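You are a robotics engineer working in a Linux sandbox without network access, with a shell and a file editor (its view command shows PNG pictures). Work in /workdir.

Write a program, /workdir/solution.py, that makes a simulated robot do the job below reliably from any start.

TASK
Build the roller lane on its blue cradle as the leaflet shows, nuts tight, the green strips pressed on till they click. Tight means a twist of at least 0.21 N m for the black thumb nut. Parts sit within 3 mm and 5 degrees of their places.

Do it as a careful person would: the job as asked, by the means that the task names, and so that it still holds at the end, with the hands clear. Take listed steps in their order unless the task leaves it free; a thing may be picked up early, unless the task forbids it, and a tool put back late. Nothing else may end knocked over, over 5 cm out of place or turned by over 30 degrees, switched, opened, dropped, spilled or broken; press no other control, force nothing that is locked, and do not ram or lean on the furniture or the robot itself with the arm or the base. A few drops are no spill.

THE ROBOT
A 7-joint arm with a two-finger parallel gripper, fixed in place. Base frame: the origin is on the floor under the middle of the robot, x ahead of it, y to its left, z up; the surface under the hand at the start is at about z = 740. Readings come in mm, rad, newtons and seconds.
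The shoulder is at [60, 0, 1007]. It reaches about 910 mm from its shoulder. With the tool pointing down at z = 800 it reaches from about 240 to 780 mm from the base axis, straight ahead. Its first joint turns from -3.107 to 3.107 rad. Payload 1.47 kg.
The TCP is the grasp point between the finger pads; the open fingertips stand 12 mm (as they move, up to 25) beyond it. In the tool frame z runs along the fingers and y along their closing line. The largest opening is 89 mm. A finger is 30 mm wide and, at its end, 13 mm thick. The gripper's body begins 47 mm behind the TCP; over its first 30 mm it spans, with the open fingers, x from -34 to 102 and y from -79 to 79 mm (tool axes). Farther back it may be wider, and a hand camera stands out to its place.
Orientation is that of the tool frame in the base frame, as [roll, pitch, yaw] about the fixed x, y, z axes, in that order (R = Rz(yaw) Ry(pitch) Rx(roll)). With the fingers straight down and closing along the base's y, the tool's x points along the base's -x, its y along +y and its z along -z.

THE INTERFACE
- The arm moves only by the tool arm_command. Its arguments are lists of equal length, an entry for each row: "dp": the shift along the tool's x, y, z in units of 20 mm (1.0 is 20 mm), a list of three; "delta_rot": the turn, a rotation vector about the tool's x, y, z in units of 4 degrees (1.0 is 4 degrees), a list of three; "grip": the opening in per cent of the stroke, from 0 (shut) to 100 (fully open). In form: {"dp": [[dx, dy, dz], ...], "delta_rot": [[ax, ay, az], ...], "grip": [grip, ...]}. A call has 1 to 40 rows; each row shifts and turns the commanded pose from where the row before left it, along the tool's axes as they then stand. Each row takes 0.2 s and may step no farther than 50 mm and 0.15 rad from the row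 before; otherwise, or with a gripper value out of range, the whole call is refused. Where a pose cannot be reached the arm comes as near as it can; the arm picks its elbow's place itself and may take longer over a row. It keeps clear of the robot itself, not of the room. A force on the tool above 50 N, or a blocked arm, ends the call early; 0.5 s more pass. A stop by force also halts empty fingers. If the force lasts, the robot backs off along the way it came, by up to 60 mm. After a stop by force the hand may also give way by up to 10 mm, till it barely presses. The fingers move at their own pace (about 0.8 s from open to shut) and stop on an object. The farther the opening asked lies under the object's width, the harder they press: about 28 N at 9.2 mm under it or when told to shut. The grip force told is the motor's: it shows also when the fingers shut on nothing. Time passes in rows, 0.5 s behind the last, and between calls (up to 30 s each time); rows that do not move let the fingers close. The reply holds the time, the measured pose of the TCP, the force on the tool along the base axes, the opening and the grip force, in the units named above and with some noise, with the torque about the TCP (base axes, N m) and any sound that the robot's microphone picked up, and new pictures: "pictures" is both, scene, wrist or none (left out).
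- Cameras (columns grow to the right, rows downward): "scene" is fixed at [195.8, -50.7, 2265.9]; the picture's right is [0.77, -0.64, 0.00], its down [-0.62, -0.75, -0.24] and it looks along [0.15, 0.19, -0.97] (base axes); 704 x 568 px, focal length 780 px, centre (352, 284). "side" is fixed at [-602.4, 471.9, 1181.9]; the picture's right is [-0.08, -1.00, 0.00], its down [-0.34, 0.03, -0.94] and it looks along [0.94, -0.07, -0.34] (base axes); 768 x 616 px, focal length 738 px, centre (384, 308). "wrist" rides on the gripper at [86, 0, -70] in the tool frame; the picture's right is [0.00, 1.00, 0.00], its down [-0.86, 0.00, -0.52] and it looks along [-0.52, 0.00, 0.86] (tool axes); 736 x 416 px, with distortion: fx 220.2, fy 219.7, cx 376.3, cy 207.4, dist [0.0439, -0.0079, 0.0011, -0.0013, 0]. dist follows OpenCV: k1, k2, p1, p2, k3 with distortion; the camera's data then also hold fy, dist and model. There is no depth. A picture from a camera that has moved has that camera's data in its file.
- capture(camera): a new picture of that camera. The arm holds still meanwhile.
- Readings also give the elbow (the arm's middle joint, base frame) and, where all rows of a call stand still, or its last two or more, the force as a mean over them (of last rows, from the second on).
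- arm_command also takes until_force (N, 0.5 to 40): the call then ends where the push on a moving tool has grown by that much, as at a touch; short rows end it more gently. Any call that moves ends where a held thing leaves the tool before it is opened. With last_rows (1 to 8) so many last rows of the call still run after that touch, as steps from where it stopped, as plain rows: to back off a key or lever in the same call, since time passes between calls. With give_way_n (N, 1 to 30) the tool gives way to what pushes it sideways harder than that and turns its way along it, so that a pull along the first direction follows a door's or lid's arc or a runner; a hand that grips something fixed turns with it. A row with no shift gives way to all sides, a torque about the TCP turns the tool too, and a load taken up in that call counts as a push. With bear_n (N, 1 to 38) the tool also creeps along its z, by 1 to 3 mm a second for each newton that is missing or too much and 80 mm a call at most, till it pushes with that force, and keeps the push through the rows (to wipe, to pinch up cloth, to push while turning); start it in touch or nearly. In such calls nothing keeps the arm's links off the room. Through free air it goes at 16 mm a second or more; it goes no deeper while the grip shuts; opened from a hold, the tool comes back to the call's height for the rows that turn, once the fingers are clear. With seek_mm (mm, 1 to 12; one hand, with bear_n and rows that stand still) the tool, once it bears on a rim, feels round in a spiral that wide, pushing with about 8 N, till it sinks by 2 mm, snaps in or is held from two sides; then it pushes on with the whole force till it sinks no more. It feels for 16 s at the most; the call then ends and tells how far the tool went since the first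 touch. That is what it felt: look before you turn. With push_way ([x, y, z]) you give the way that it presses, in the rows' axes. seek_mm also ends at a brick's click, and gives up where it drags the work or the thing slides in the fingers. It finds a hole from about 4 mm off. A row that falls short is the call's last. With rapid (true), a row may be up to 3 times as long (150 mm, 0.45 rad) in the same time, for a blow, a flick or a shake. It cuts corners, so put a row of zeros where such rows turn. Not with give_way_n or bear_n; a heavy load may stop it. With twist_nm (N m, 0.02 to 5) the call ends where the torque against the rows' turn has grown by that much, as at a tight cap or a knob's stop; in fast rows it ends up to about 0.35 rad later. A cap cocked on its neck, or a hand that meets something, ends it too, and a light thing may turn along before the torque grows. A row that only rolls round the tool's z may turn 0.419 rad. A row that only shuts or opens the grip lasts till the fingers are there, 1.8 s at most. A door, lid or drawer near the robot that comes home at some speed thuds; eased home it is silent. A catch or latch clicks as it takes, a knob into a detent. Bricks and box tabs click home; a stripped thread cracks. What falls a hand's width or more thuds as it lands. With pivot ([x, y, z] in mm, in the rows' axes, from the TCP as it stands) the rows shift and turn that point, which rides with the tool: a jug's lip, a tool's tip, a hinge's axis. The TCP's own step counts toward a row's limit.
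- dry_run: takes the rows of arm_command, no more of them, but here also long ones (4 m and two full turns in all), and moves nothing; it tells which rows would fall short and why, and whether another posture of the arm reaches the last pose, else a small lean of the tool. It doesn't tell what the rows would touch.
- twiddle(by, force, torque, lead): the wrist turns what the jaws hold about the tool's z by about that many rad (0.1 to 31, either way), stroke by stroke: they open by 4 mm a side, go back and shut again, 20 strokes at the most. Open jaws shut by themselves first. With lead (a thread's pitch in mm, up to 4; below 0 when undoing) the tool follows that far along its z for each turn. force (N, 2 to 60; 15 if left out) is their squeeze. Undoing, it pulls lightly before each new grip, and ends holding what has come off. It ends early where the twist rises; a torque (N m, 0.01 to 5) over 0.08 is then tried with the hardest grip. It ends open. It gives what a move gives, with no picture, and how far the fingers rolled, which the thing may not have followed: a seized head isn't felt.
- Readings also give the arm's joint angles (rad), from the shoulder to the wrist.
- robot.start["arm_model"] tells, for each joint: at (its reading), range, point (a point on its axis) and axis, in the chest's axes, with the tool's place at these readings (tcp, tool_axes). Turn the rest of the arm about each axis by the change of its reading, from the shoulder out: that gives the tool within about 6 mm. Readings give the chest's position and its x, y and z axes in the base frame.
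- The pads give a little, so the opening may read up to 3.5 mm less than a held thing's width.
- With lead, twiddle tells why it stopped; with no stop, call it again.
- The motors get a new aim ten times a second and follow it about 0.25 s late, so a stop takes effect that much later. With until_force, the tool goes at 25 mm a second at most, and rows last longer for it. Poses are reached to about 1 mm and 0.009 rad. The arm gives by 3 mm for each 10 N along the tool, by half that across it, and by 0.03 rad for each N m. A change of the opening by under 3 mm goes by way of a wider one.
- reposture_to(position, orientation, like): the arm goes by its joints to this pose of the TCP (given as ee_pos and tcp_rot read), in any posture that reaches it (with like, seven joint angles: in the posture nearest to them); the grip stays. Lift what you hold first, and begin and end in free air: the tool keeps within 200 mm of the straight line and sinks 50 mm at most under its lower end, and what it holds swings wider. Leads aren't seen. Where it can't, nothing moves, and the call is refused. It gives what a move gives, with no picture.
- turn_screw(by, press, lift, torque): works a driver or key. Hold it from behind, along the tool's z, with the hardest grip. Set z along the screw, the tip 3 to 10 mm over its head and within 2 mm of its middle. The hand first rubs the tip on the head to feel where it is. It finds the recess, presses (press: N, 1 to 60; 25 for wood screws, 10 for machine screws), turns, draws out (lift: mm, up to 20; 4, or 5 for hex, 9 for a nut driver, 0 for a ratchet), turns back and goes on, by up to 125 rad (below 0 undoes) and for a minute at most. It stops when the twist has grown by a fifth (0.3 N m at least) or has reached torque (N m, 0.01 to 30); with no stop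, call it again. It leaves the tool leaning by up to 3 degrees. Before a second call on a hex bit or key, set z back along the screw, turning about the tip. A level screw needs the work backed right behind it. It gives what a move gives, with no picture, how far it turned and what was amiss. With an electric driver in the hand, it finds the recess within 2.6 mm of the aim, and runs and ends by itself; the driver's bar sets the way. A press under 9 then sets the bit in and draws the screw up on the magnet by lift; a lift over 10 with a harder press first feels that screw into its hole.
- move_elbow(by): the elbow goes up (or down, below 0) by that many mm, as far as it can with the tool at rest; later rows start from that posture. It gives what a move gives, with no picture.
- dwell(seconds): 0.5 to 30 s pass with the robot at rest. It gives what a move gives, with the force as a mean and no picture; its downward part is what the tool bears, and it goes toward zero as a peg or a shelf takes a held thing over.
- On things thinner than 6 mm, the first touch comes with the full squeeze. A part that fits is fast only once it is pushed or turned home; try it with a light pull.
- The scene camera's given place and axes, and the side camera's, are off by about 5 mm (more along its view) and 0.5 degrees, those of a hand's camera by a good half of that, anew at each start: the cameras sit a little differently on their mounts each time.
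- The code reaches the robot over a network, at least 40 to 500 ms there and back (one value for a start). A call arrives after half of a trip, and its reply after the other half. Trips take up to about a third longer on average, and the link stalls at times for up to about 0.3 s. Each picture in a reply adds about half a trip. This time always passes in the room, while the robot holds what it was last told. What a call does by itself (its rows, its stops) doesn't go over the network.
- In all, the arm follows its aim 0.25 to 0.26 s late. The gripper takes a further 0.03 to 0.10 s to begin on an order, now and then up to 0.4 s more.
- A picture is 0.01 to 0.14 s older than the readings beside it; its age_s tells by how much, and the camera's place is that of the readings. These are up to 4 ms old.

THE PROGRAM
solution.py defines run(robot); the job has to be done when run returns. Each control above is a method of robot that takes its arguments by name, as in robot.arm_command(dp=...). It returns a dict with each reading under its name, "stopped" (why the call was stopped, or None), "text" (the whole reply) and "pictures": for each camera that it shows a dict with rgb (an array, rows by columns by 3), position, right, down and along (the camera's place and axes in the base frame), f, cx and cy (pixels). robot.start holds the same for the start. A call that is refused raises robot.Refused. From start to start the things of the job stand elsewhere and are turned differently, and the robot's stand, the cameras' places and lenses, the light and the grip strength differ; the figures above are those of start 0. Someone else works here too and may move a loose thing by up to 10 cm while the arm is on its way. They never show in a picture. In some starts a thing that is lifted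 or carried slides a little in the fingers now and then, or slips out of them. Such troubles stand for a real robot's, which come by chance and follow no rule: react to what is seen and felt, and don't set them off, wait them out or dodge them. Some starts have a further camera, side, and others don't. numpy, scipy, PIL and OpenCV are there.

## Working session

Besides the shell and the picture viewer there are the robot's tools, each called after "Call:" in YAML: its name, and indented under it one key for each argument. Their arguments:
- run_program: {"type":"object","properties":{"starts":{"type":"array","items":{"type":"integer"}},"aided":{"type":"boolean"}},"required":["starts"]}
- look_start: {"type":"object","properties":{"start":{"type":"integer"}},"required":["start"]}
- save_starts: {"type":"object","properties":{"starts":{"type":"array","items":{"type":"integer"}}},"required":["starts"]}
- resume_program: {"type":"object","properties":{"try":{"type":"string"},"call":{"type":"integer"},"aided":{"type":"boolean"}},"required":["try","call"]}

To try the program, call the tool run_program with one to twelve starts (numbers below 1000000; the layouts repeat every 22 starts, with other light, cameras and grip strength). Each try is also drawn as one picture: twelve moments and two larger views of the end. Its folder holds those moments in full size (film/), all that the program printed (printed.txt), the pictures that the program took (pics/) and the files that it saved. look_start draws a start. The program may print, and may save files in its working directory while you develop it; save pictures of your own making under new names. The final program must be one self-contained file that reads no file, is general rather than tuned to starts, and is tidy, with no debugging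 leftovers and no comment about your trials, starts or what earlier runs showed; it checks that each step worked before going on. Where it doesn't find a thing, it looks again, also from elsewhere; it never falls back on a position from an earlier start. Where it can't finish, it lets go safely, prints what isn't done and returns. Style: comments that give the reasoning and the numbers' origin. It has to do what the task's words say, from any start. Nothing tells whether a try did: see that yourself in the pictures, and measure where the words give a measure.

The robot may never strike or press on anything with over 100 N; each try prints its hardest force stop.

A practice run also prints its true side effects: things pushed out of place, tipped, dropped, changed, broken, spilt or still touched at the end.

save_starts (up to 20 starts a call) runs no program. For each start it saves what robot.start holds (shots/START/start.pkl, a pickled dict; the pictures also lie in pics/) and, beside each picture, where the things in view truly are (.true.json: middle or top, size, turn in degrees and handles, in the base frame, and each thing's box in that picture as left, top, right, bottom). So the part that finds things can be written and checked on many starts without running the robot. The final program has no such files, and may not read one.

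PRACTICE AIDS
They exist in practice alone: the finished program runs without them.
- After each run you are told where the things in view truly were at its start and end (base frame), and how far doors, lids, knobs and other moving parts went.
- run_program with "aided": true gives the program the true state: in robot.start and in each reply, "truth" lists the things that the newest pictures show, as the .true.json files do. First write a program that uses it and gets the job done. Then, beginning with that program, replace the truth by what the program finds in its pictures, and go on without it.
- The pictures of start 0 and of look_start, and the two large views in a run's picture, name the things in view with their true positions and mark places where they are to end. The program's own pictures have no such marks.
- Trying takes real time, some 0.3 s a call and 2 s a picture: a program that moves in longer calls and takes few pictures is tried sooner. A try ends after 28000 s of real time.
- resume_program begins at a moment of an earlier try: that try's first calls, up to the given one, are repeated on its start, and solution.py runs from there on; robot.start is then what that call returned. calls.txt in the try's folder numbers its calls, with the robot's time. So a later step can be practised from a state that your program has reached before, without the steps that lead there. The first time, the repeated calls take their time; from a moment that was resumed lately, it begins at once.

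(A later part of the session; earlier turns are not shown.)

Call:
run_program:
  starts: [1,2,3,4,7,8,9,10,11,13,14,15]
  aided: true

```text
start 1: the program ran to its end; ended at 1483 s after 917 calls; force stops 0; side effects: none; picture: runs/019_start1/film.png
truly, at the start (base frame, mm): blue lane cradle middle [440.0, -7.0, 757.0], turned -90.0 degrees; slotted rail middle [593.0, 51.0, 757.0], turned -95.0 degrees; slotted rail middle [671.0, 50.0, 757.0], turned -91.0 degrees; white roller middle [330.0, 305.0, 751.0], turned -87.0 degrees; white roller middle [406.0, 467.0, 751.0], turned -131.0 degrees; white roller middle [577.0, 256.0, 762.0], turned 0.0 degrees; white roller middle [598.0, 348.0, 760.0], turned -100.0 degrees; red brake roller middle [433.0, 348.0, 762.0], turned 0.0 degrees; white roller middle [453.0, 188.0, 751.0], turned 161.0 degrees; white roller middle [577.0, 490.0, 751.0], turned 166.0 degrees; red brake roller middle [677.0, 364.0, 751.0], turned -97.0 degrees; yellow end stop middle [492.0, -231.0, 782.0], turned -53.0 degrees; green guide strip middle [532.0, -323.0, 751.0], turned -4.0 degrees; green guide strip middle [572.0, -379.0, 751.0], turned 5.0 degrees; black thumb nut middle [385.0, -237.0, 762.0], turned -122.0 degrees; black thumb nut middle [490.0, -447.0, 762.0], turned 175.0 degrees
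truly, at the end (base frame, mm): blue lane cradle middle [440.0, -7.0, 757.0], turned -90.0 degrees; slotted rail middle [511.0, 29.0, 773.0], turned -90.0 degrees; slotted rail middle [369.0, 30.0, 773.0], turned 89.0 degrees; white roller middle [440.0, 130.0, 777.0], turned 180.0 degrees; white roller middle [441.0, 49.0, 777.0], turned 180.0 degrees; white roller middle [441.0, 170.0, 777.0], turned 0.0 degrees; white roller middle [440.0, -71.0, 777.0], turned 180.0 degrees; red brake roller middle [440.0, 10.0, 777.0], turned 0.0 degrees; white roller middle [441.0, 90.0, 777.0], turned 180.0 degrees; white roller middle [440.0, -31.0, 777.0], turned 180.0 degrees; red brake roller middle [439.0, -110.0, 777.0], turned 180.0 degrees; yellow end stop middle [439.0, -148.0, 781.0], turned -90.0 degrees; green guide strip middle [489.0, 29.0, 795.0], turned 90.0 degrees; green guide strip middle [390.0, 30.0, 795.0], turned 89.0 degrees; black thumb nut middle [361.0, 130.0, 781.0], turned -112.0 degrees; black thumb nut middle [360.0, -70.0, 781.0], turned -172.0 degrees
264 Part 3 (thumb nut): a move ended early (stopped in row 2: the held thing left the tool; the commande
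1070 Part 10 (white roller): a move ended early (stopped in row 2: the held thing left the tool; the comm
1483 The lane is built.

start 2: the program ran to its end; ended at 1416 s after 693 calls; force stops 1, the hardest at 50 N; side effects: none; picture: runs/019_start2/film.png
truly, at the start (base frame, mm): blue lane cradle middle [352.0, 341.0, 757.0], turned -45.0 degrees; slotted rail middle [436.0, 481.0, 757.0], turned -49.0 degrees; slotted rail middle [566.0, 506.0, 757.0], turned 134.0 degrees; white roller middle [128.0, 555.0, 762.0], turned 45.0 degrees; white roller middle [17.0, 698.0, 751.0], turned 103.0 degrees; white roller middle [262.0, 624.0, 762.0], turned 45.0 degrees; white roller middle [194.0, 465.0, 751.0], turned -126.0 degrees; red brake roller middle [19.0, 524.0, 751.0], turned 140.0 degrees; white roller middle [183.0, 688.0, 760.0], turned -63.0 degrees; white roller middle [136.0, 799.0, 751.0], turned -138.0 degrees; red brake roller middle [253.0, 766.0, 751.0], turned 123.0 degrees; yellow end stop middle [669.0, 310.0, 782.0], turned -48.0 degrees; green guide strip middle [735.0, 52.0, 751.0], turned 35.0 degrees; green guide strip middle [719.0, 157.0, 751.0], turned 49.0 degrees; black thumb nut middle [521.0, 184.0, 762.0], turned 62.0 degrees; black thumb nut middle [595.0, 236.0, 762.0], turned -118.0 degrees
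truly, at the end (base frame, mm): blue lane cradle middle [352.0, 340.0, 757.0], turned -45.0 degrees; slotted rail middle [376.0, 417.0, 773.0], turned -45.0 degrees; slotted rail middle [276.0, 316.0, 773.0], turned 135.0 degrees; white roller middle [128.0, 555.0, 762.0], turned 45.0 degrees; white roller middle [17.0, 698.0, 751.0], turned 103.0 degrees; white roller middle [262.0, 624.0, 762.0], turned 45.0 degrees; white roller middle [497.0, 173.0, 751.0], turned -135.0 degrees; red brake roller middle [19.0, 524.0, 751.0], turned 140.0 degrees; white roller middle [183.0, 688.0, 760.0], turned -63.0 degrees; white roller middle [136.0, 799.0, 751.0], turned -138.0 degrees; red brake roller middle [253.0, 766.0, 751.0], turned 123.0 degrees; yellow end stop middle [669.0, 310.0, 782.0], turned -48.0 degrees; green guide strip middle [735.0, 52.0, 751.0], turned 35.0 degrees; green guide strip middle [719.0, 157.0, 751.0], turned 49.0 degrees; black thumb nut middle [493.0, 226.0, 753.0], turned 46.0 degrees; black thumb nut middle [452.0, 351.0, 781.0], turned -136.0 degrees
131 Part 1 (rail): a move ended early (None).
133 Part 1 (rail): a move ended early (stopped in row 3: the force on the tool passed its limit at 50 N 
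925 Part 6 (thumb nut): the thumb nut was not where it had been.
992 Part 6 (thumb nut): the thumb nut was not where it had been.
1059 Part 6 (thumb nut): the thumb nut was not where it had been.
1151 Part 6 (thumb nut): the thumb nut was not where it had been.
1213 Part 6 (thumb nut): the thumb nut was not where it had been.
1304 Part 6 (thumb nut): the thumb nut was not where it had been.
1371 Part 6 (thumb nut): the thumb nut was not where it had been.
1410 Part 6 (thumb nut): the thumb nut was not where it had been.
1416 Not done: parts 6 (thumb nut), 7 (white roller), 8 (white roller), 9 (white roller), 10 (white rolle

start 3: the program ran to its end; ended at 2011 s after 1198 calls; force stops 0; side effects: none; picture: runs/019_start3/film.png
truly, at the start (base frame, mm): blue lane cradle middle [387.0, 235.0, 757.0], turned -45.0 degrees; slotted rail middle [481.0, 336.0, 757.0], turned 137.0 degrees; slotted rail middle [517.0, 421.0, 757.0], turned -45.0 degrees; white roller middle [163.0, 449.0, 762.0], turned 45.0 degrees; white roller middle [19.0, 472.0, 751.0], turned 130.0 degrees; white roller middle [253.0, 392.0, 751.0], turned -116.0 degrees; white roller middle [344.0, 642.0, 751.0], turned 94.0 degrees; red brake roller middle [33.0, 576.0, 751.0], turned 126.0 degrees; white roller middle [196.0, 416.0, 762.0], turned 45.0 degrees; white roller middle [104.0, 640.0, 751.0], turned -35.0 degrees; red brake roller middle [319.0, 516.0, 760.0], turned -41.0 degrees; yellow end stop middle [679.0, 187.0, 782.0], turned -37.0 degrees; green guide strip middle [716.0, 138.0, 751.0], turned -132.0 degrees; green guide strip middle [734.0, 27.0, 751.0], turned 49.0 degrees; black thumb nut middle [729.0, -76.0, 762.0], turned 104.0 degrees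; black thumb nut middle [697.0, 285.0, 762.0], turned 31.0 degrees
truly, at the end (base frame, mm): blue lane cradle middle [386.0, 234.0, 757.0], turned -45.0 degrees; slotted rail middle [411.0, 311.0, 773.0], turned -45.0 degrees; slotted rail middle [310.0, 210.0, 773.0], turned 135.0 degrees; white roller middle [318.0, 303.0, 777.0], turned 45.0 degrees; white roller middle [432.0, 190.0, 777.0], turned 45.0 degrees; white roller middle [261.0, 360.0, 777.0], turned -135.0 degrees; white roller middle [347.0, 275.0, 777.0], turned 45.0 degrees; red brake roller middle [460.0, 162.0, 777.0], turned 45.0 degrees; white roller middle [290.0, 331.0, 777.0], turned 45.0 degrees; white roller middle [403.0, 218.0, 777.0], turned -135.0 degrees; red brake roller middle [375.0, 247.0, 777.0], turned -135.0 degrees; yellow end stop middle [486.0, 135.0, 781.0], turned -45.0 degrees; green guide strip middle [395.0, 296.0, 795.0], turned 135.0 degrees; green guide strip middle [326.0, 226.0, 795.0], turned -45.0 degrees; black thumb nut middle [375.0, 134.0, 781.0], turned 86.0 degrees; black thumb nut middle [487.0, 246.0, 781.0], turned -16.0 degrees
1532 Part 17 (end stop): the end stop does not sit right.
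1594 Part 17 (end stop): the end stop does not sit right.
1657 Part 17 (end stop): the end stop does not sit right.
1740 Part 17 (end stop): the end stop does not sit right.
1800 Part 17 (end stop): the end stop does not sit right.
1883 Part 17 (end stop): the end stop does not sit right.
1946 Part 17 (end stop): the end stop does not sit right.
2009 Part 17 (end stop): the end stop does not sit right.
2010 Not done: parts 17 (end stop).

start 4: the program ran to its end; ended at 1703 s after 975 calls; force stops 0; side effects: none; picture: runs/019_start4/film.png
truly, at the start (base frame, mm): blue lane cradle middle [390.0, 193.0, 757.0], turned -90.0 degrees; slotted rail middle [538.0, 195.0, 757.0], turned -95.0 degrees; slotted rail middle [634.0, 202.0, 757.0], turned -94.0 degrees; white roller middle [410.0, 503.0, 760.0], turned 78.0 degrees; white roller middle [383.0, 594.0, 762.0], turned 0.0 degrees; white roller middle [287.0, 532.0, 751.0], turned -97.0 degrees; white roller middle [651.0, 537.0, 751.0], turned -143.0 degrees; red brake roller middle [490.0, 678.0, 751.0], turned -79.0 degrees; white roller middle [388.0, 395.0, 751.0], turned -155.0 degrees; white roller middle [332.0, 665.0, 751.0], turned -168.0 degrees; red brake roller middle [603.0, 656.0, 751.0], turned 110.0 degrees; yellow end stop middle [516.0, -97.0, 782.0], turned -114.0 degrees; green guide strip middle [487.0, -244.0, 751.0], turned 11.0 degrees; green guide strip middle [472.0, -177.0, 751.0], turned -1.0 degrees; black thumb nut middle [350.0, -22.0, 762.0], turned -83.0 degrees; black thumb nut middle [436.0, 0.0, 762.0], turned -76.0 degrees
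truly, at the end (base frame, mm): blue lane cradle middle [389.0, 191.0, 757.0], turned -90.0 degrees; slotted rail middle [461.0, 229.0, 773.0], turned -90.0 degrees; slotted rail middle [318.0, 229.0, 773.0], turned 90.0 degrees; white roller middle [389.0, 128.0, 777.0], turned 0.0 degrees; white roller middle [389.0, 328.0, 777.0], turned 0.0 degrees; white roller middle [390.0, 369.0, 777.0], turned 180.0 degrees; white roller middle [391.0, 169.0, 777.0], turned -180.0 degrees; red brake roller middle [389.0, 209.0, 777.0], turned -180.0 degrees; white roller middle [389.0, 249.0, 777.0], turned -180.0 degrees; white roller middle [390.0, 289.0, 777.0], turned -180.0 degrees; red brake roller middle [389.0, 89.0, 777.0], turned 0.0 degrees; yellow end stop middle [390.0, 50.0, 781.0], turned -90.0 degrees; green guide strip middle [340.0, 229.0, 795.0], turned 90.0 degrees; green guide strip middle [440.0, 229.0, 795.0], turned 90.0 degrees; black thumb nut middle [468.0, 128.0, 781.0], turned -98.0 degrees; black thumb nut middle [310.0, 328.0, 781.0], turned -3.0 degrees
994 Part 9 (white roller): the white roller was not under the hand.
1186 Part 12 (white roller): a move ended early (None).
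1208 Part 12 (white roller): a move ended early (None).
1231 Part 12 (white roller): a move ended early (None).
1369 Part 13 (white roller): the white roller had to be laid down and taken anew.
1482 Part 14 (red roller): the red roller had to be laid down and taken anew.
1703 The lane is built.

start 7: the program ran to its end; ended at 1500 s after 842 calls; force stops 0; side effects: none; picture: runs/019_start7/film.png
truly, at the start (base frame, mm): blue lane cradle middle [440.0, 43.0, 757.0], turned -90.0 degrees; slotted rail middle [582.0, 76.0, 757.0], turned -89.0 degrees; slotted rail middle [663.0, 127.0, 757.0], turned -85.0 degrees; white roller middle [402.0, 329.0, 762.0], turned 0.0 degrees; white roller middle [401.0, 421.0, 762.0], turned 0.0 degrees; white roller middle [680.0, 428.0, 751.0], turned 80.0 degrees; white roller middle [545.0, 376.0, 762.0], turned 0.0 degrees; red brake roller middle [401.0, 375.0, 762.0], turned 0.0 degrees; white roller middle [455.0, 506.0, 751.0], turned 12.0 degrees; white roller middle [550.0, 485.0, 756.0], turned 99.0 degrees; red brake roller middle [546.0, 330.0, 762.0], turned 0.0 degrees; yellow end stop middle [574.0, -187.0, 782.0], turned -57.0 degrees; green guide strip middle [531.0, -257.0, 751.0], turned -1.0 degrees; green guide strip middle [535.0, -372.0, 751.0], turned -29.0 degrees; black thumb nut middle [682.0, -186.0, 762.0], turned 84.0 degrees; black thumb nut middle [379.0, -198.0, 762.0], turned 22.0 degrees
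truly, at the end (base frame, mm): blue lane cradle middle [438.0, 41.0, 757.0], turned -90.0 degrees; slotted rail middle [508.0, 78.0, 773.0], turned -90.0 degrees; slotted rail middle [367.0, 77.0, 773.0], turned 90.0 degrees; white roller middle [437.0, 217.0, 777.0], turned 0.0 degrees; white roller middle [438.0, 137.0, 777.0], turned 0.0 degrees; white roller middle [438.0, -23.0, 777.0], turned 0.0 degrees; white roller middle [437.0, 177.0, 777.0], turned 0.0 degrees; red brake roller middle [438.0, -63.0, 777.0], turned 0.0 degrees; white roller middle [438.0, 17.0, 777.0], turned 0.0 degrees; white roller middle [438.0, 97.0, 777.0], turned 0.0 degrees; red brake roller middle [438.0, 57.0, 777.0], turned 0.0 degrees; yellow end stop middle [437.0, -100.0, 781.0], turned -90.0 degrees; green guide strip middle [389.0, 77.0, 795.0], turned 90.0 degrees; green guide strip middle [487.0, 77.0, 795.0], turned 90.0 degrees; black thumb nut middle [516.0, 178.0, 781.0], turned 95.0 degrees; black thumb nut middle [358.0, 178.0, 781.0], turned 28.0 degrees
124 Part 1 (rail): the rail was not under the hand.
1103 Part 11 (red roller): a move ended early (stopped in row 2: the held thing left the tool; the comman
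1500 The lane is built.

start 8: the program ran to its end; ended at 1357 s after 815 calls; force stops 0; side effects: none; picture: runs/019_start8/film.png
truly, at the start (base frame, mm): blue lane cradle middle [390.0, -157.0, 757.0], turned -90.0 degrees; slotted rail middle [539.0, -133.0, 757.0], turned -93.0 degrees; slotted rail middle [619.0, -126.0, 757.0], turned -88.0 degrees; white roller middle [380.0, 43.0, 751.0], turned -160.0 degrees; white roller middle [395.0, 300.0, 751.0], turned 5.0 degrees; white roller middle [580.0, 323.0, 751.0], turned 170.0 degrees; white roller middle [637.0, 215.0, 751.0], turned -83.0 degrees; red brake roller middle [383.0, 198.0, 762.0], turned 0.0 degrees; white roller middle [383.0, 106.0, 762.0], turned 0.0 degrees; white roller middle [527.0, 244.0, 762.0], turned 0.0 degrees; red brake roller middle [527.0, 152.0, 762.0], turned 0.0 degrees; yellow end stop middle [600.0, -352.0, 782.0], turned -94.0 degrees; green guide strip middle [468.0, -485.0, 751.0], turned 4.0 degrees; green guide strip middle [439.0, -552.0, 751.0], turned 3.0 degrees; black thumb nut middle [499.0, -351.0, 762.0], turned 102.0 degrees; black thumb nut middle [326.0, -385.0, 762.0], turned -25.0 degrees
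truly, at the end (base frame, mm): blue lane cradle middle [389.0, -156.0, 757.0], turned -91.0 degrees; slotted rail middle [461.0, -120.0, 773.0], turned -91.0 degrees; slotted rail middle [319.0, -118.0, 773.0], turned 89.0 degrees; white roller middle [388.0, -178.0, 777.0], turned 179.0 degrees; white roller middle [388.0, -219.0, 777.0], turned -1.0 degrees; white roller middle [389.0, -99.0, 777.0], turned 179.0 degrees; white roller middle [390.0, -59.0, 777.0], turned 179.0 degrees; red brake roller middle [387.0, -258.0, 777.0], turned -1.0 degrees; white roller middle [390.0, 21.0, 777.0], turned -1.0 degrees; white roller middle [390.0, -19.0, 777.0], turned -1.0 degrees; red brake roller middle [389.0, -139.0, 777.0], turned -1.0 degrees; yellow end stop middle [387.0, -297.0, 781.0], turned -91.0 degrees; green guide strip middle [439.0, -120.0, 795.0], turned -91.0 degrees; green guide strip middle [340.0, -118.0, 795.0], turned -91.0 degrees; black thumb nut middle [467.0, -220.0, 781.0], turned 52.0 degrees; black thumb nut middle [309.0, -218.0, 781.0], turned -47.0 degrees
1356 The lane is built.

start 9: the program ran to its end; ended at 1776 s after 958 calls; force stops 0; side effects: none; picture: runs/019_start9/film.png
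truly, at the start (base frame, mm): blue lane cradle middle [352.0, 341.0, 757.0], turned -45.0 degrees; slotted rail middle [426.0, 483.0, 757.0], turned -48.0 degrees; slotted rail middle [491.0, 544.0, 757.0], turned -52.0 degrees; white roller middle [128.0, 555.0, 762.0], turned 45.0 degrees; white roller middle [124.0, 799.0, 751.0], turned -100.0 degrees; white roller middle [234.0, 526.0, 751.0], turned 45.0 degrees; white roller middle [279.0, 740.0, 751.0], turned 148.0 degrees; red brake roller middle [96.0, 588.0, 762.0], turned 45.0 degrees; white roller middle [75.0, 475.0, 751.0], turned -47.0 degrees; white roller middle [70.0, 767.0, 751.0], turned 136.0 degrees; red brake roller middle [230.0, 657.0, 762.0], turned 45.0 degrees; yellow end stop middle [633.0, 285.0, 782.0], turned -32.0 degrees; green guide strip middle [619.0, 169.0, 751.0], turned 47.0 degrees; green guide strip middle [661.0, 115.0, 751.0], turned 37.0 degrees; black thumb nut middle [697.0, 339.0, 762.0], turned 25.0 degrees; black thumb nut middle [484.0, 110.0, 762.0], turned -113.0 degrees
truly, at the end (base frame, mm): blue lane cradle middle [351.0, 341.0, 757.0], turned -45.0 degrees; slotted rail middle [376.0, 418.0, 773.0], turned -45.0 degrees; slotted rail middle [275.0, 317.0, 773.0], turned 135.0 degrees; white roller middle [226.0, 466.0, 777.0], turned 45.0 degrees; white roller middle [283.0, 411.0, 777.0], turned -135.0 degrees; white roller middle [254.0, 438.0, 777.0], turned 45.0 degrees; white roller middle [395.0, 297.0, 777.0], turned 45.0 degrees; red brake roller middle [424.0, 269.0, 777.0], turned 45.0 degrees; white roller middle [311.0, 382.0, 777.0], turned -135.0 degrees; white roller middle [369.0, 326.0, 777.0], turned 45.0 degrees; red brake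 roller middle [339.0, 354.0, 777.0], turned 45.0 degrees; yellow end stop middle [451.0, 242.0, 781.0], turned -45.0 degrees; green guide strip middle [360.0, 403.0, 795.0], turned 135.0 degrees; green guide strip middle [290.0, 332.0, 795.0], turned 135.0 degrees; black thumb nut middle [310.0, 494.0, 781.0], turned 36.0 degrees; black thumb nut middle [340.0, 241.0, 781.0], turned -130.0 degrees
1281 Part 13 (white roller): the white roller had to be laid down and taken anew.
1610 Part 16 (guide strip): the guide strip does not go into its seat.
1776 The lane is built.

start 10: the program ran to its end; ended at 1740 s after 1004 calls; force stops 0; side effects: none; picture: runs/019_start10/film.png
truly, at the start (base frame, mm): blue lane cradle middle [340.0, 43.0, 757.0], turned -90.0 degrees; slotted rail middle [494.0, 89.0, 757.0], turned -91.0 degrees; slotted rail middle [569.0, 80.0, 757.0], turned -90.0 degrees; white roller middle [333.0, 352.0, 762.0], turned 0.0 degrees; white roller middle [457.0, 405.0, 760.0], turned -100.0 degrees; white roller middle [477.0, 306.0, 762.0], turned 0.0 degrees; white roller middle [241.0, 287.0, 751.0], turned -76.0 degrees; red brake roller middle [333.0, 398.0, 762.0], turned 0.0 degrees; white roller middle [324.0, 537.0, 751.0], turned 146.0 degrees; white roller middle [467.0, 542.0, 751.0], turned 123.0 degrees; red brake roller middle [396.0, 243.0, 751.0], turned -158.0 degrees; yellow end stop middle [521.0, -144.0, 782.0], turned -114.0 degrees; green guide strip middle [409.0, -452.0, 751.0], turned -15.0 degrees; green guide strip middle [574.0, -265.0, 751.0], turned -178.0 degrees; black thumb nut middle [252.0, -233.0, 762.0], turned 162.0 degrees; black thumb nut middle [367.0, -331.0,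 762.0], turned 39.0 degrees
truly, at the end (base frame, mm): blue lane cradle middle [340.0, 43.0, 757.0], turned -90.0 degrees; slotted rail middle [411.0, 80.0, 773.0], turned -90.0 degrees; slotted rail middle [269.0, 79.0, 773.0], turned 90.0 degrees; white roller middle [340.0, 220.0, 777.0], turned 0.0 degrees; white roller middle [340.0, -21.0, 777.0], turned -180.0 degrees; white roller middle [341.0, 180.0, 777.0], turned 0.0 degrees; white roller middle [340.0, 100.0, 777.0], turned -180.0 degrees; red brake roller middle [340.0, -60.0, 777.0], turned 0.0 degrees; white roller middle [341.0, 139.0, 777.0], turned 0.0 degrees; white roller middle [341.0, 19.0, 777.0], turned 0.0 degrees; red brake roller middle [341.0, 60.0, 777.0], turned -180.0 degrees; yellow end stop middle [341.0, -98.0, 781.0], turned -90.0 degrees; green guide strip middle [291.0, 79.0, 795.0], turned 90.0 degrees; green guide strip middle [390.0, 80.0, 795.0], turned -90.0 degrees; black thumb nut middle [261.0, -20.0, 781.0], turned -157.0 degrees; black thumb nut middle [419.0, 180.0, 781.0], turned 81.0 degrees
166 Part 1 (rail): the fingers met something on the way down to the white roller.
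812 Part 6 (thumb nut): the thumb nut was not under the hand.
1372 Part 13 (white roller): the white roller was not under the hand.
1444 Part 13 (white roller): the white roller had to be laid down and taken anew.
1740 The lane is built.

start 11: the program ran to its end; ended at 1594 s after 1016 calls; force stops 0; side effects: none; picture: runs/019_start11/film.png
truly, at the start (base frame, mm): blue lane cradle middle [387.0, 235.0, 757.0], turned -45.0 degrees; slotted rail middle [474.0, 373.0, 757.0], turned -44.0 degrees; slotted rail middle [536.0, 409.0, 757.0], turned -44.0 degrees; white roller middle [163.0, 449.0, 762.0], turned 45.0 degrees; white roller middle [98.0, 514.0, 762.0], turned 45.0 degrees; white roller middle [255.0, 564.0, 760.0], turned -33.0 degrees; white roller middle [151.0, 575.0, 760.0], turned 135.0 degrees; red brake roller middle [373.0, 622.0, 751.0], turned -46.0 degrees; white roller middle [252.0, 355.0, 751.0], turned 68.0 degrees; white roller middle [197.0, 683.0, 751.0], turned 38.0 degrees; red brake roller middle [27.0, 535.0, 751.0], turned 32.0 degrees; yellow end stop middle [696.0, 216.0, 782.0], turned -49.0 degrees; green guide strip middle [776.0, 138.0, 751.0], turned 48.0 degrees; green guide strip middle [719.0, -47.0, 751.0], turned -116.0 degrees; black thumb nut middle [526.0, 84.0, 762.0], turned -155.0 degrees; black thumb nut middle [637.0, 139.0, 762.0], turned 135.0 degrees
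truly, at the end (base frame, mm): blue lane cradle middle [385.0, 234.0, 757.0], turned -45.0 degrees; slotted rail middle [408.0, 310.0, 773.0], turned -45.0 degrees; slotted rail middle [308.0, 210.0, 773.0], turned 135.0 degrees; white roller middle [260.0, 359.0, 777.0], turned 45.0 degrees; white roller middle [316.0, 302.0, 777.0], turned 45.0 degrees; white roller middle [288.0, 331.0, 777.0], turned -135.0 degrees; white roller middle [401.0, 218.0, 777.0], turned 45.0 degrees; red brake roller middle [372.0, 246.0, 777.0], turned -135.0 degrees; white roller middle [344.0, 275.0, 777.0], turned 45.0 degrees; white roller middle [429.0, 189.0, 777.0], turned 45.0 degrees; red brake roller middle [457.0, 161.0, 777.0], turned 45.0 degrees; yellow end stop middle [484.0, 134.0, 781.0], turned -45.0 degrees; green guide strip middle [393.0, 295.0, 795.0], turned -45.0 degrees; green guide strip middle [323.0, 226.0, 795.0], turned 135.0 degrees; black thumb nut middle [232.0, 275.0, 781.0], turned -173.0 degrees; black thumb nut middle [344.0, 386.0, 781.0], turned 115.0 degrees
1089 Part 12 (white roller): the white roller had to be laid down and taken anew.
1191 Part 13 (white roller): the white roller had to be laid down and taken anew.
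1219 Part 13 (white roller): the white roller is not in the fingers.
1261 Part 13 (white roller): a move ended early (stopped in row 2: the held thing left the tool; the comm
1544 Part 17 (end stop): the end stop does not sit right.
1594 The lane is built.

start 13: the program ran to its end; ended at 1477 s after 918 calls; force stops 0; side effects: none; picture: runs/019_start13/film.png
truly, at the start (base frame, mm): blue lane cradle middle [390.0, -57.0, 757.0], turned -90.0 degrees; slotted rail middle [555.0, -74.0, 757.0], turned -89.0 degrees; slotted rail middle [628.0, -51.0, 757.0], turned 88.0 degrees; white roller middle [385.0, 355.0, 760.0], turned 55.0 degrees; white roller middle [284.0, 269.0, 751.0], turned -71.0 degrees; white roller middle [527.0, 206.0, 762.0], turned 0.0 degrees; white roller middle [527.0, 298.0, 762.0], turned 0.0 degrees; red brake roller middle [521.0, 420.0, 751.0], turned -23.0 degrees; white roller middle [333.0, 135.0, 751.0], turned 10.0 degrees; white roller middle [527.0, 344.0, 762.0], turned 0.0 degrees; red brake roller middle [527.0, 252.0, 762.0], turned 0.0 degrees; yellow end stop middle [522.0, -293.0, 782.0], turned -87.0 degrees; green guide strip middle [534.0, -348.0, 751.0], turned 0.0 degrees; green guide strip middle [429.0, -415.0, 751.0], turned 2.0 degrees; black thumb nut middle [366.0, -267.0, 762.0], turned -2.0 degrees; black thumb nut middle [433.0, -252.0, 762.0], turned 168.0 degrees
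truly, at the end (base frame, mm): blue lane cradle middle [388.0, -57.0, 757.0], turned -91.0 degrees; slotted rail middle [459.0, -21.0, 773.0], turned -91.0 degrees; slotted rail middle [316.0, -19.0, 773.0], turned 89.0 degrees; white roller middle [388.0, 0.0, 777.0], turned -1.0 degrees; white roller middle [389.0, 80.0, 777.0], turned 179.0 degrees; white roller middle [389.0, 119.0, 777.0], turned -1.0 degrees; white roller middle [388.0, 40.0, 777.0], turned -1.0 degrees; red brake roller middle [386.0, -161.0, 777.0], turned -1.0 degrees; white roller middle [387.0, -121.0, 777.0], turned -1.0 degrees; white roller middle [386.0, -80.0, 777.0], turned -1.0 degrees; red brake roller middle [388.0, -40.0, 777.0], turned -1.0 degrees; yellow end stop middle [385.0, -198.0, 781.0], turned -91.0 degrees; green guide strip middle [437.0, -21.0, 795.0], turned -91.0 degrees; green guide strip middle [338.0, -19.0, 795.0], turned -91.0 degrees; black thumb nut middle [310.0, 81.0, 781.0], turned 8.0 degrees; black thumb nut middle [466.0, -121.0, 781.0], turned 118.0 degrees
690 Part 6 (thumb nut): the cradle is not where it was.
1477 The lane is built.

start 14: the program ran to its end; ended at 1417 s after 830 calls; force stops 0; side effects: none; picture: runs/019_start14/film.png
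truly, at the start (base frame, mm): blue lane cradle middle [440.0, 43.0, 757.0], turned -90.0 degrees; slotted rail middle [586.0, 53.0, 757.0], turned -86.0 degrees; slotted rail middle [676.0, 84.0, 757.0], turned -89.0 degrees; white roller middle [421.0, 298.0, 760.0], turned -101.0 degrees; white roller middle [550.0, 537.0, 751.0], turned -45.0 degrees; white roller middle [565.0, 296.0, 762.0], turned 4.0 degrees; white roller middle [558.0, 388.0, 762.0], turned 4.0 degrees; red brake roller middle [415.0, 378.0, 762.0], turned 4.0 degrees; white roller middle [430.0, 536.0, 751.0], turned -93.0 degrees; white roller middle [555.0, 434.0, 762.0], turned 4.0 degrees; red brake roller middle [673.0, 395.0, 751.0], turned -74.0 degrees; yellow end stop middle [570.0, -208.0, 782.0], turned -123.0 degrees; green guide strip middle [499.0, -291.0, 751.0], turned 0.0 degrees; green guide strip middle [500.0, -323.0, 751.0], turned 0.0 degrees; black thumb nut middle [409.0, -236.0, 762.0], turned 2.0 degrees; black thumb nut middle [536.0, -362.0, 762.0], turned 141.0 degrees
truly, at the end (base frame, mm): blue lane cradle middle [439.0, 41.0, 757.0], turned -90.0 degrees; slotted rail middle [509.0, 79.0, 773.0], turned -90.0 degrees; slotted rail middle [368.0, 77.0, 773.0], turned 91.0 degrees; white roller middle [438.0, 218.0, 777.0], turned -179.0 degrees; white roller middle [440.0, -22.0, 777.0], turned -179.0 degrees; white roller middle [438.0, 178.0, 777.0], turned 0.0 degrees; white roller middle [439.0, 138.0, 777.0], turned 0.0 degrees; red brake roller middle [439.0, 58.0, 777.0], turned 0.0 degrees; white roller middle [439.0, 18.0, 777.0], turned -179.0 degrees; white roller middle [439.0, 98.0, 777.0], turned 0.0 degrees; red brake roller middle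 [440.0, -62.0, 777.0], turned -179.0 degrees; yellow end stop middle [440.0, -100.0, 781.0], turned -90.0 degrees; green guide strip middle [488.0, 79.0, 795.0], turned 90.0 degrees; green guide strip middle [389.0, 78.0, 795.0], turned 90.0 degrees; black thumb nut middle [519.0, -21.0, 781.0], turned -18.0 degrees; black thumb nut middle [517.0, 179.0, 781.0], turned 154.0 degrees
1417 The lane is built.

start 15: the program ran to its end; ended at 1093 s after 624 calls; force stops 0; side effects: none; picture: runs/019_start15/film.png
truly, at the start (base frame, mm): blue lane cradle middle [401.0, 63.0, 757.0], turned -92.0 degrees; slotted rail middle [607.0, 74.0, 757.0], turned -90.0 degrees; slotted rail middle [696.0, 21.0, 757.0], turned -85.0 degrees; white roller middle [321.0, 313.0, 751.0], turned -58.0 degrees; white roller middle [423.0, 537.0, 751.0], turned 56.0 degrees; white roller middle [555.0, 328.0, 762.0], turned 1.0 degrees; white roller middle [703.0, 371.0, 751.0], turned 1.0 degrees; red brake roller middle [318.0, 481.0, 751.0], turned -67.0 degrees; white roller middle [528.0, 549.0, 751.0], turned -105.0 degrees; white roller middle [670.0, 457.0, 751.0], turned -99.0 degrees; red brake roller middle [554.0, 374.0, 762.0], turned 1.0 degrees; yellow end stop middle [589.0, -160.0, 782.0], turned -77.0 degrees; green guide strip middle [615.0, -267.0, 751.0], turned -11.0 degrees; green guide strip middle [530.0, -347.0, 751.0], turned -4.0 degrees; black thumb nut middle [358.0, -129.0, 762.0], turned -17.0 degrees; black thumb nut middle [440.0, -170.0, 762.0], turned -86.0 degrees
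truly, at the end (base frame, mm): blue lane cradle middle [401.0, 63.0, 757.0], turned -92.0 degrees; slotted rail middle [474.0, 98.0, 773.0], turned -92.0 degrees; slotted rail middle [331.0, 103.0, 773.0], turned 88.0 degrees; white roller middle [423.0, -310.0, 751.0], turned -179.0 degrees; white roller middle [423.0, 537.0, 751.0], turned 56.0 degrees; white roller middle [555.0, 328.0, 762.0], turned 1.0 degrees; white roller middle [703.0, 371.0, 751.0], turned 1.0 degrees; red brake roller middle [318.0, 481.0, 751.0], turned -67.0 degrees; white roller middle [528.0, 549.0, 751.0], turned -105.0 degrees; white roller middle [670.0, 457.0, 751.0], turned -99.0 degrees; red brake roller middle [554.0, 374.0, 762.0], turned 1.0 degrees; yellow end stop middle [589.0, -160.0, 782.0], turned -77.0 degrees; green guide strip middle [615.0, -267.0, 751.0], turned -11.0 degrees; green guide strip middle [530.0, -347.0, 751.0], turned -4.0 degrees; black thumb nut middle [477.0, -3.0, 781.0], turned -35.0 degrees; black thumb nut middle [375.0, -253.0, 753.0], turned -149.0 degrees
457 Part 4 (thumb nut): a move ended early (stopped in row 2: the held thing left the tool; the commande
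545 Part 4 (thumb nut): the thumb nut was not where it had been.
761 Part 5 (thumb nut): there is no grasp for the thumb nut.
800 Part 5 (thumb nut): there is no grasp for the thumb nut.
839 Part 5 (thumb nut): there is no grasp for the thumb nut.
906 Part 5 (thumb nut): there is no grasp for the thumb nut.
946 Part 5 (thumb nut): there is no grasp for the thumb nut.
1011 Part 5 (thumb nut): there is no grasp for the thumb nut.
1052 Part 5 (thumb nut): there is no grasp for the thumb nut.
1091 Part 5 (thumb nut): there is no grasp for the thumb nut.
1093 Not done: parts 5 (thumb nut), 6 (thumb nut), 7 (white roller), 8 (white roller), 9 (white roller),
```

```bash
cd /workdir; grep -h NUTTEST runs/019_*/log.txt | awk '{printf "%s>%s:%s:%s ", $5,$6,$9,$NF}'; echo; grep -h "twid" runs/019_*/moves.txt | sed 's/.*stopped: //' | sort | uniq -c; grep -h heard runs/019_*/moves.txt | grep -o "heard: [a-z ,]*" | sort | uniq -c; echo; sed -n '/STEP 1 rail/,$p' runs/019_start2/log.txt | head -24 | cut -c1-210; awk '$1>118 && $1<142' runs/019_start2/moves.txt | cut -c1-200
```

```text
-112.0>-112.0:row:80.0 None>None:row:80.3 -172.0>-172.0:row:79.5 None>None:row:80.0 None>None:row:81.1 None>None:row:82.2 -156.0>-157.0:row:81.2 82.0>81.0:row:79.6 -173.0>-173.0:row:79.7 None>None:row:80.0 None>None:row:81.6 117.0>115.0::80.9 9.0>9.0:row:80.4 119.0>119.0:row:80.7 None>None:row:82.1 None>None:row:81.4 None>None:row:80.6 -18.0>-18.0:row:79.9 None>None:row:80.0 156.0>154.0:row:80.2 None>None:row:79.9 -34.0>-35.0:row:80.0 None>None:row:82.1 -136.0>-136.0:row:77.8 None>None:row:80.8 None>None:row:80.7 -17.0>-17.0:row:80.3 86.0>86.0:row:81.8 None>None:row:81.6 -3.0>-3.0:row:80.4 -98.0>-99.0:row:80.0 None>None:row:80.2 None>None:row:80.3 28.0>28.0:row:82.7 None>None:row:80.4 None>None:row:80.7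 95.0>95.0:row:80.7 None>None:row:79.3 52.0>52.0:row:80.8 -47.0>-47.0:row:80.8 None>None:row:81.3 None>None:row:80.4 None>None:row:80.4 -130.0>-130.0:row:79.9 36.0>36.0:row:80.5 
     45 the twist at the wrist rose to the torque asked for']
     20 heard: snap

67 #27 p12 ==== STEP 1 rail
67 #27 p12 PICK white roller [-154.3  -22.9   11.4] y99.5 p0.0 r-0.0
110 #35 p15   measure 3 white roller [-154.   -22.5   11.6] y99.4 p0.0 r-0.0 m0.87 moved 0.5  err[ 0.3 -1.3  0.5] yaw 0.4 tilt 8 
114 #38 p16   follow 1 white roller [-154.   -22.3   11.6] y99.5 p0.1 r-0.0 m0.74 moved 0.2  err[ 0.5 -1.3  0.5] yaw 0.5 tilt 8 
114 #38 p16   measure 4 white roller [-154.   -22.4   11.6] y99.5 p0.0 r-0.0 m0.82 moved 0.2  err[ 0.5 -1.3  0.5] yaw 0.4 tilt 8 
124 #43 p16   feel False [-153.4  -23.4   31.3] y99.4 p-0.1 r-0.2 F [0.3, 0.0, 0.7] M [0.0, -0.02, 0.0]
124 #43 p16 PUT DOWN [265. -15.  11.] y90.0 p0.0 r-0.0
Part 1 (rail): a move ended early (None).
131 #46 p16 PUT DOWN [-154.   -22.4   11.6] y99.5 p0.0 r-0.0
      133.2 #48 arm_ n=17  p=[482.4, 190.4, 808.6] F=[0.0, 0.5, 0.9] M=[0.03, -0.06, -0.02] w=21.5 q3=-0.28 q7=-0.42 ['stops so far: 1, the hardest at 50 N', 'stopped in row 3: the force on the tool passed its 
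Part 1 (rail): a move ended early (stopped in row 3: the force on the tool passed its limit at 50 N (the readings are from after the stop); the commanded pose is now the measured one).
133 #48 p16 PUT DOWN [-154.   -22.4   11.6] y99.5 p0.0 r-0.0
140 #52 p17   slide [-1.5  0.  -2. ] 6 deg planned  err[ 1.2  0.7 -2.3] yaw -0.4 tilt 10 
145 #54 p17   feel True [-153.9  -22.6   12. ] y99.5 p-0.1 r0.2 F [0.0, -0.2, 1.0] M [-0.01, -0.04, -0.02]
156 #62 p20   follow 3 cradle [7.7 0.9 0.3] y-0.0 p0.0 r0.0 m0.69 moved 0.2  err[ 0.5 -0.2  0.7] yaw -0.0 tilt 0 
156 #62 p20 ==== STEP 1 rail
156 #62 p20 PICK white roller [-153.9  -22.6   12. ] y99.5 p-0.1 r0.2
168 #70 p23   measure 3 white roller [-152.9  -21.5   11.4] y99.5 p0.0 r-0.0 m0.87 moved 1.6  err[ 0.5 -1.6  0.3] yaw -0.5 tilt 8 
172 #73 p24   follow 1 white roller [-153.1  -21.7   11.4] y99.5 p0.0 r-0.0 m0.84 moved 0.2  err[ 0.4 -1.5  0.4] yaw -0.5 tilt 8 
172 #73 p24   measure 4 white roller [-153.   -21.6   11.4] y99.5 p0.0 r-0.0 m0.85 moved 0.1  err[ 0.5 -1.6  0.3] yaw -0.5 tilt 8 
185 #80 p24   feel False [-153.9  -22.3   30.2] y99.5 p-0.2 r-0.1 F [0.2, 0.6, -0.8] M [-0.01, 0.04, -0.04]
185 #80 p24 PUT DOWN [265. -15.  11.] y90.0 p0.0 r-0.0
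192 #84 p25   slide [-1.   0.   0.5] 1 deg planned  err[0.7 0.2 0.7] yaw -0.0 tilt 9 
198 #86 p25   feel True [265.6 -14.8  12.5] y90.0 p0.0 r-0.1 F [-0.3, 0.3, 0.5] M [-0.01, 0.02, -0.01]
120.4 #41 arm_ n=9 {'until_force': 6} p=[195.8, 464.3, 768.6] F=[0.6, 0.3, 0.2] M=[-0.01, -0.02, -0.01] w=34.4 q3=0.06 q7=0.37 
121.9 #42 arm_ n=1  p=[195.9, 464.3, 768.6] F=[-0.9, -0.1, 0.3] M=[-0.01, -0.03, 0.02] w=21.5 q3=0.06 q7=0.37 
123.7 #43 arm_ n=5 {'until_force': 9} p=[195.0, 463.6, 788.3] F=[0.3, 0.0, 0.7] M=[0.0, -0.02, 0.0] w=21.5 q3=0.07 q7=0.37 
125.1 #44 arm_ n=2  p=[195.2, 464.0, 817.2] F=[0.3, 0.2, -0.7] M=[-0.02, 0.0, 0.03] w=21.5 q3=0.07 q7=0.36 
129.4 #45 arm_ n=17  p=[495.6, 173.0, 818.5] F=[-0.2, 0.5, -0.8] M=[-0.01, -0.01, -0.05] w=21.5 q3=-0.30 q7=-0.49 
130.6 #46 arm_ n=2  p=[505.9, 175.6, 807.7] F=[-2.1, -2.3, 31.1] M=[0.13, -0.48, -0.03] w=21.5 q3=-0.29 q7=-0.50 
131.8 #47 arm_ n=1  p=[501.3, 175.3, 809.0] F=[1.9, 0.4, 11.9] M=[0.15, -0.35, 0.03] w=21.5 q3=-0.29 q7=-0.50 
133.2 #48 arm_ n=17  p=[482.4, 190.4, 808.6] F=[0.0, 0.5, 0.9] M=[0.03, -0.06, -0.02] w=21.5 q3=-0.28 q7=-0.42 ['stops so far: 1, the hardest at 50 N', 'stopped in row 3: the force on the tool passed 
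134.4 #49 arm_ n=1  p=[482.6, 191.0, 819.3] F=[0.1, 0.1, -1.3] M=[0.01, 0.0, -0.02] w=21.5 q3=-0.28 q7=-0.41 ['stops so far: 1, the hardest at 50 N']
138.5 #50 arm_ n=16  p=[194.7, 462.9, 817.8] F=[-0.3, 0.1, -0.5] M=[0.04, 0.01, -0.03] w=21.5 q3=0.10 q7=0.36 ['stops so far: 1, the hardest at 50 N']
139.7 #51 arm_ n=2  p=[195.2, 464.4, 789.8] F=[0.3, -0.9, -1.0] M=[0.0, 0.0, 0.0] w=21.5 q3=0.06 q7=0.36 ['stops so far: 1, the hardest at 50 N']
139.7 #52 capture 17
141.7 #53 arm_ n=1  p=[197.1, 466.9, 783.6] F=[0.5, 0.1, -0.8] M=[0.0, 0.01, 0.0] w=21.5 q3=0.07 q7=0.31 ['stops so far: 1, the hardest at 50 N']
```

```bash
cd /workdir && awk '$1>1172 && $1<1192' runs/019_start4/moves.txt | cut -c1-170; awk '$1>1160 && $1<1280' runs/019_start4/log.txt | cut -c1-170 | grep -v "follow\|measure 4"
```

```text
1174.0 #631 arm_ n=1  p=[402.5, 139.7, 882.4] F=[0.4, 0.1, -0.4] M=[-0.02, 0.02, 0.03] w=34.1 q3=-2.19 q7=-0.47 
1177.0 #632 arm_ n=10  p=[585.1, 477.0, 824.1] F=[0.5, -0.2, 0.5] M=[0.06, 0.02, 0.02] w=34.1 q3=-2.11 q7=0.98 
1177.0 #633 capture 130
1178.5 #634 arm_ n=4  p=[576.6, 505.4, 835.8] F=[-1.5, 0.5, -0.2] M=[-0.03, -0.05, -0.04] w=34.1 q3=-1.62 q7=0.75 ['out of reach, approached as far as the arm can: row 2 
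1179.5 #635 arm_ n=2  p=[576.6, 505.9, 835.6] F=[-0.1, -0.1, 0.3] M=[-0.03, 0.0, -0.02] w=34.1 q3=-1.59 q7=0.74 ['out of reach, approached as far as the arm can: row 1 (r
1180.5 #636 arm_ n=3  p=[580.5, 503.0, 835.6] F=[0.1, -0.5, -0.5] M=[0.02, -0.02, -0.03] w=34.1 q3=-1.59 q7=0.74 ['out of reach, approached as far as the arm can: row 1 (
1181.8 #637 arm_ n=3  p=[638.6, 435.9, 836.3] F=[-0.6, -0.3, 0.2] M=[0.03, -0.03, 0.0] w=34.1 q3=-1.59 q7=0.59 
1181.8 #638 capture 131
1184.5 #640 arm_ n=1  p=[639.7, 434.9, 836.6] F=[-0.6, -0.8, 0.7] M=[-0.02, -0.02, -0.04] w=34.1 q3=-1.59 q7=0.59 
1185.6 #641 arm_ n=3  p=[640.4, 467.5, 824.9] F=[-0.3, 1.1, 1.0] M=[-0.01, 0.0, -0.02] w=34.1 q3=-1.58 q7=0.58 ['out of reach, approached as far as the arm can: row 2 (ro
1188.2 #642 arm_ n=9  p=[427.6, 215.5, 896.7] F=[-0.6, -0.1, 0.3] M=[-0.01, 0.01, 0.02] w=34.1 q3=-1.38 q7=0.83 
1188.2 #643 capture 132
1190.4 #644 arm_ n=4  p=[339.2, 257.8, 902.8] F=[0.3, 0.6, 0.3] M=[0.0, 0.0, 0.01] w=34.1 q3=-1.20 q7=1.14 
1190.4 #645 capture 133
1171 #630 p129   measure 3 red roller [17.8  1.6 37.2] y-89.7 p0.0 r0.0 m0.84 moved 0.4  err[0.1 1.3 0.1] yaw 0.1 tilt 0 
1171 #630 p129 ==== STEP 12 white roller
1171 #630 p129 PICK white roller [-310.9  260.1   11.1] y126.9 p-0.0 r0.0
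1182 #639 REFUSED reposture_to it found no way there; nothing moved
1182 #639 p131   measure 2 white roller [-311.   260.5   10.8] y126.9 p-0.0 r0.0 m0.95 moved 0.5  err[-1.6 -0.6 -0.1] yaw -0.4 tilt 8 
1182 #639 p131   plan white roller [-8.6 -0.  21.1] dir [0.34, -0.0, -0.94] 34 cost 2.1 roll 6 0.8s
1192 #647 p134 ==== STEP 12 white roller
1192 #647 p134 PICK white roller [-311.   260.5   10.8] y126.9 p-0.0 r0.0
1204 #656 REFUSED reposture_to it found no way there; nothing moved
1204 #656 p136   measure 2 white roller [-310.8  260.7   11.1] y126.7 p-0.1 r0.0 m0.92 moved 0.4  err[-1.7 -0.9  0.2] yaw -0.5 tilt 8 
1204 #656 p136   plan white roller [-8.6  0.  21.1] dir [0.34, -0.0, -0.94] 34 cost 2.1 roll 6 0.8s
1215 #664 p139 ==== STEP 12 white roller
1215 #664 p139 PICK white roller [-310.8  260.7   11.1] y126.7 p-0.1 r0.0
1226 #673 REFUSED reposture_to it found no way there; nothing moved
1226 #673 p141   measure 2 white roller [-311.2  260.5   10.8] y126.9 p-0.0 r0.0 m0.96 moved 0.5  err[-1.6 -0.5 -0. ] yaw -0.4 tilt 8 
1226 #673 p141   plan white roller [-8.6 -0.  21.1] dir [0.34, -0.0, -0.94] 34 cost 2.1 roll 6 0.7s
1239 #681 p144 SEARCH None
1263 #694 p150 discover 6 False 0s missing {}
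1263 #694 p150 ==== STEP 12 white roller
1263 #694 p150 PICK white roller [-311.2  260.5   10.8] y126.9 p-0.0 r0.0
1276 #702 p153   measure 3 white roller [-311.1  260.7   11. ] y126.9 p-0.0 r0.0 m0.98 moved 0.3  err[-1.5 -0.7  0.2] yaw -0.3 tilt 8 
1276 #702 p153   plan white roller [-8.6  0.  21.1] dir [0.34, 0.0, -0.94] 34 cost 2.1 roll 6 0.7s
```

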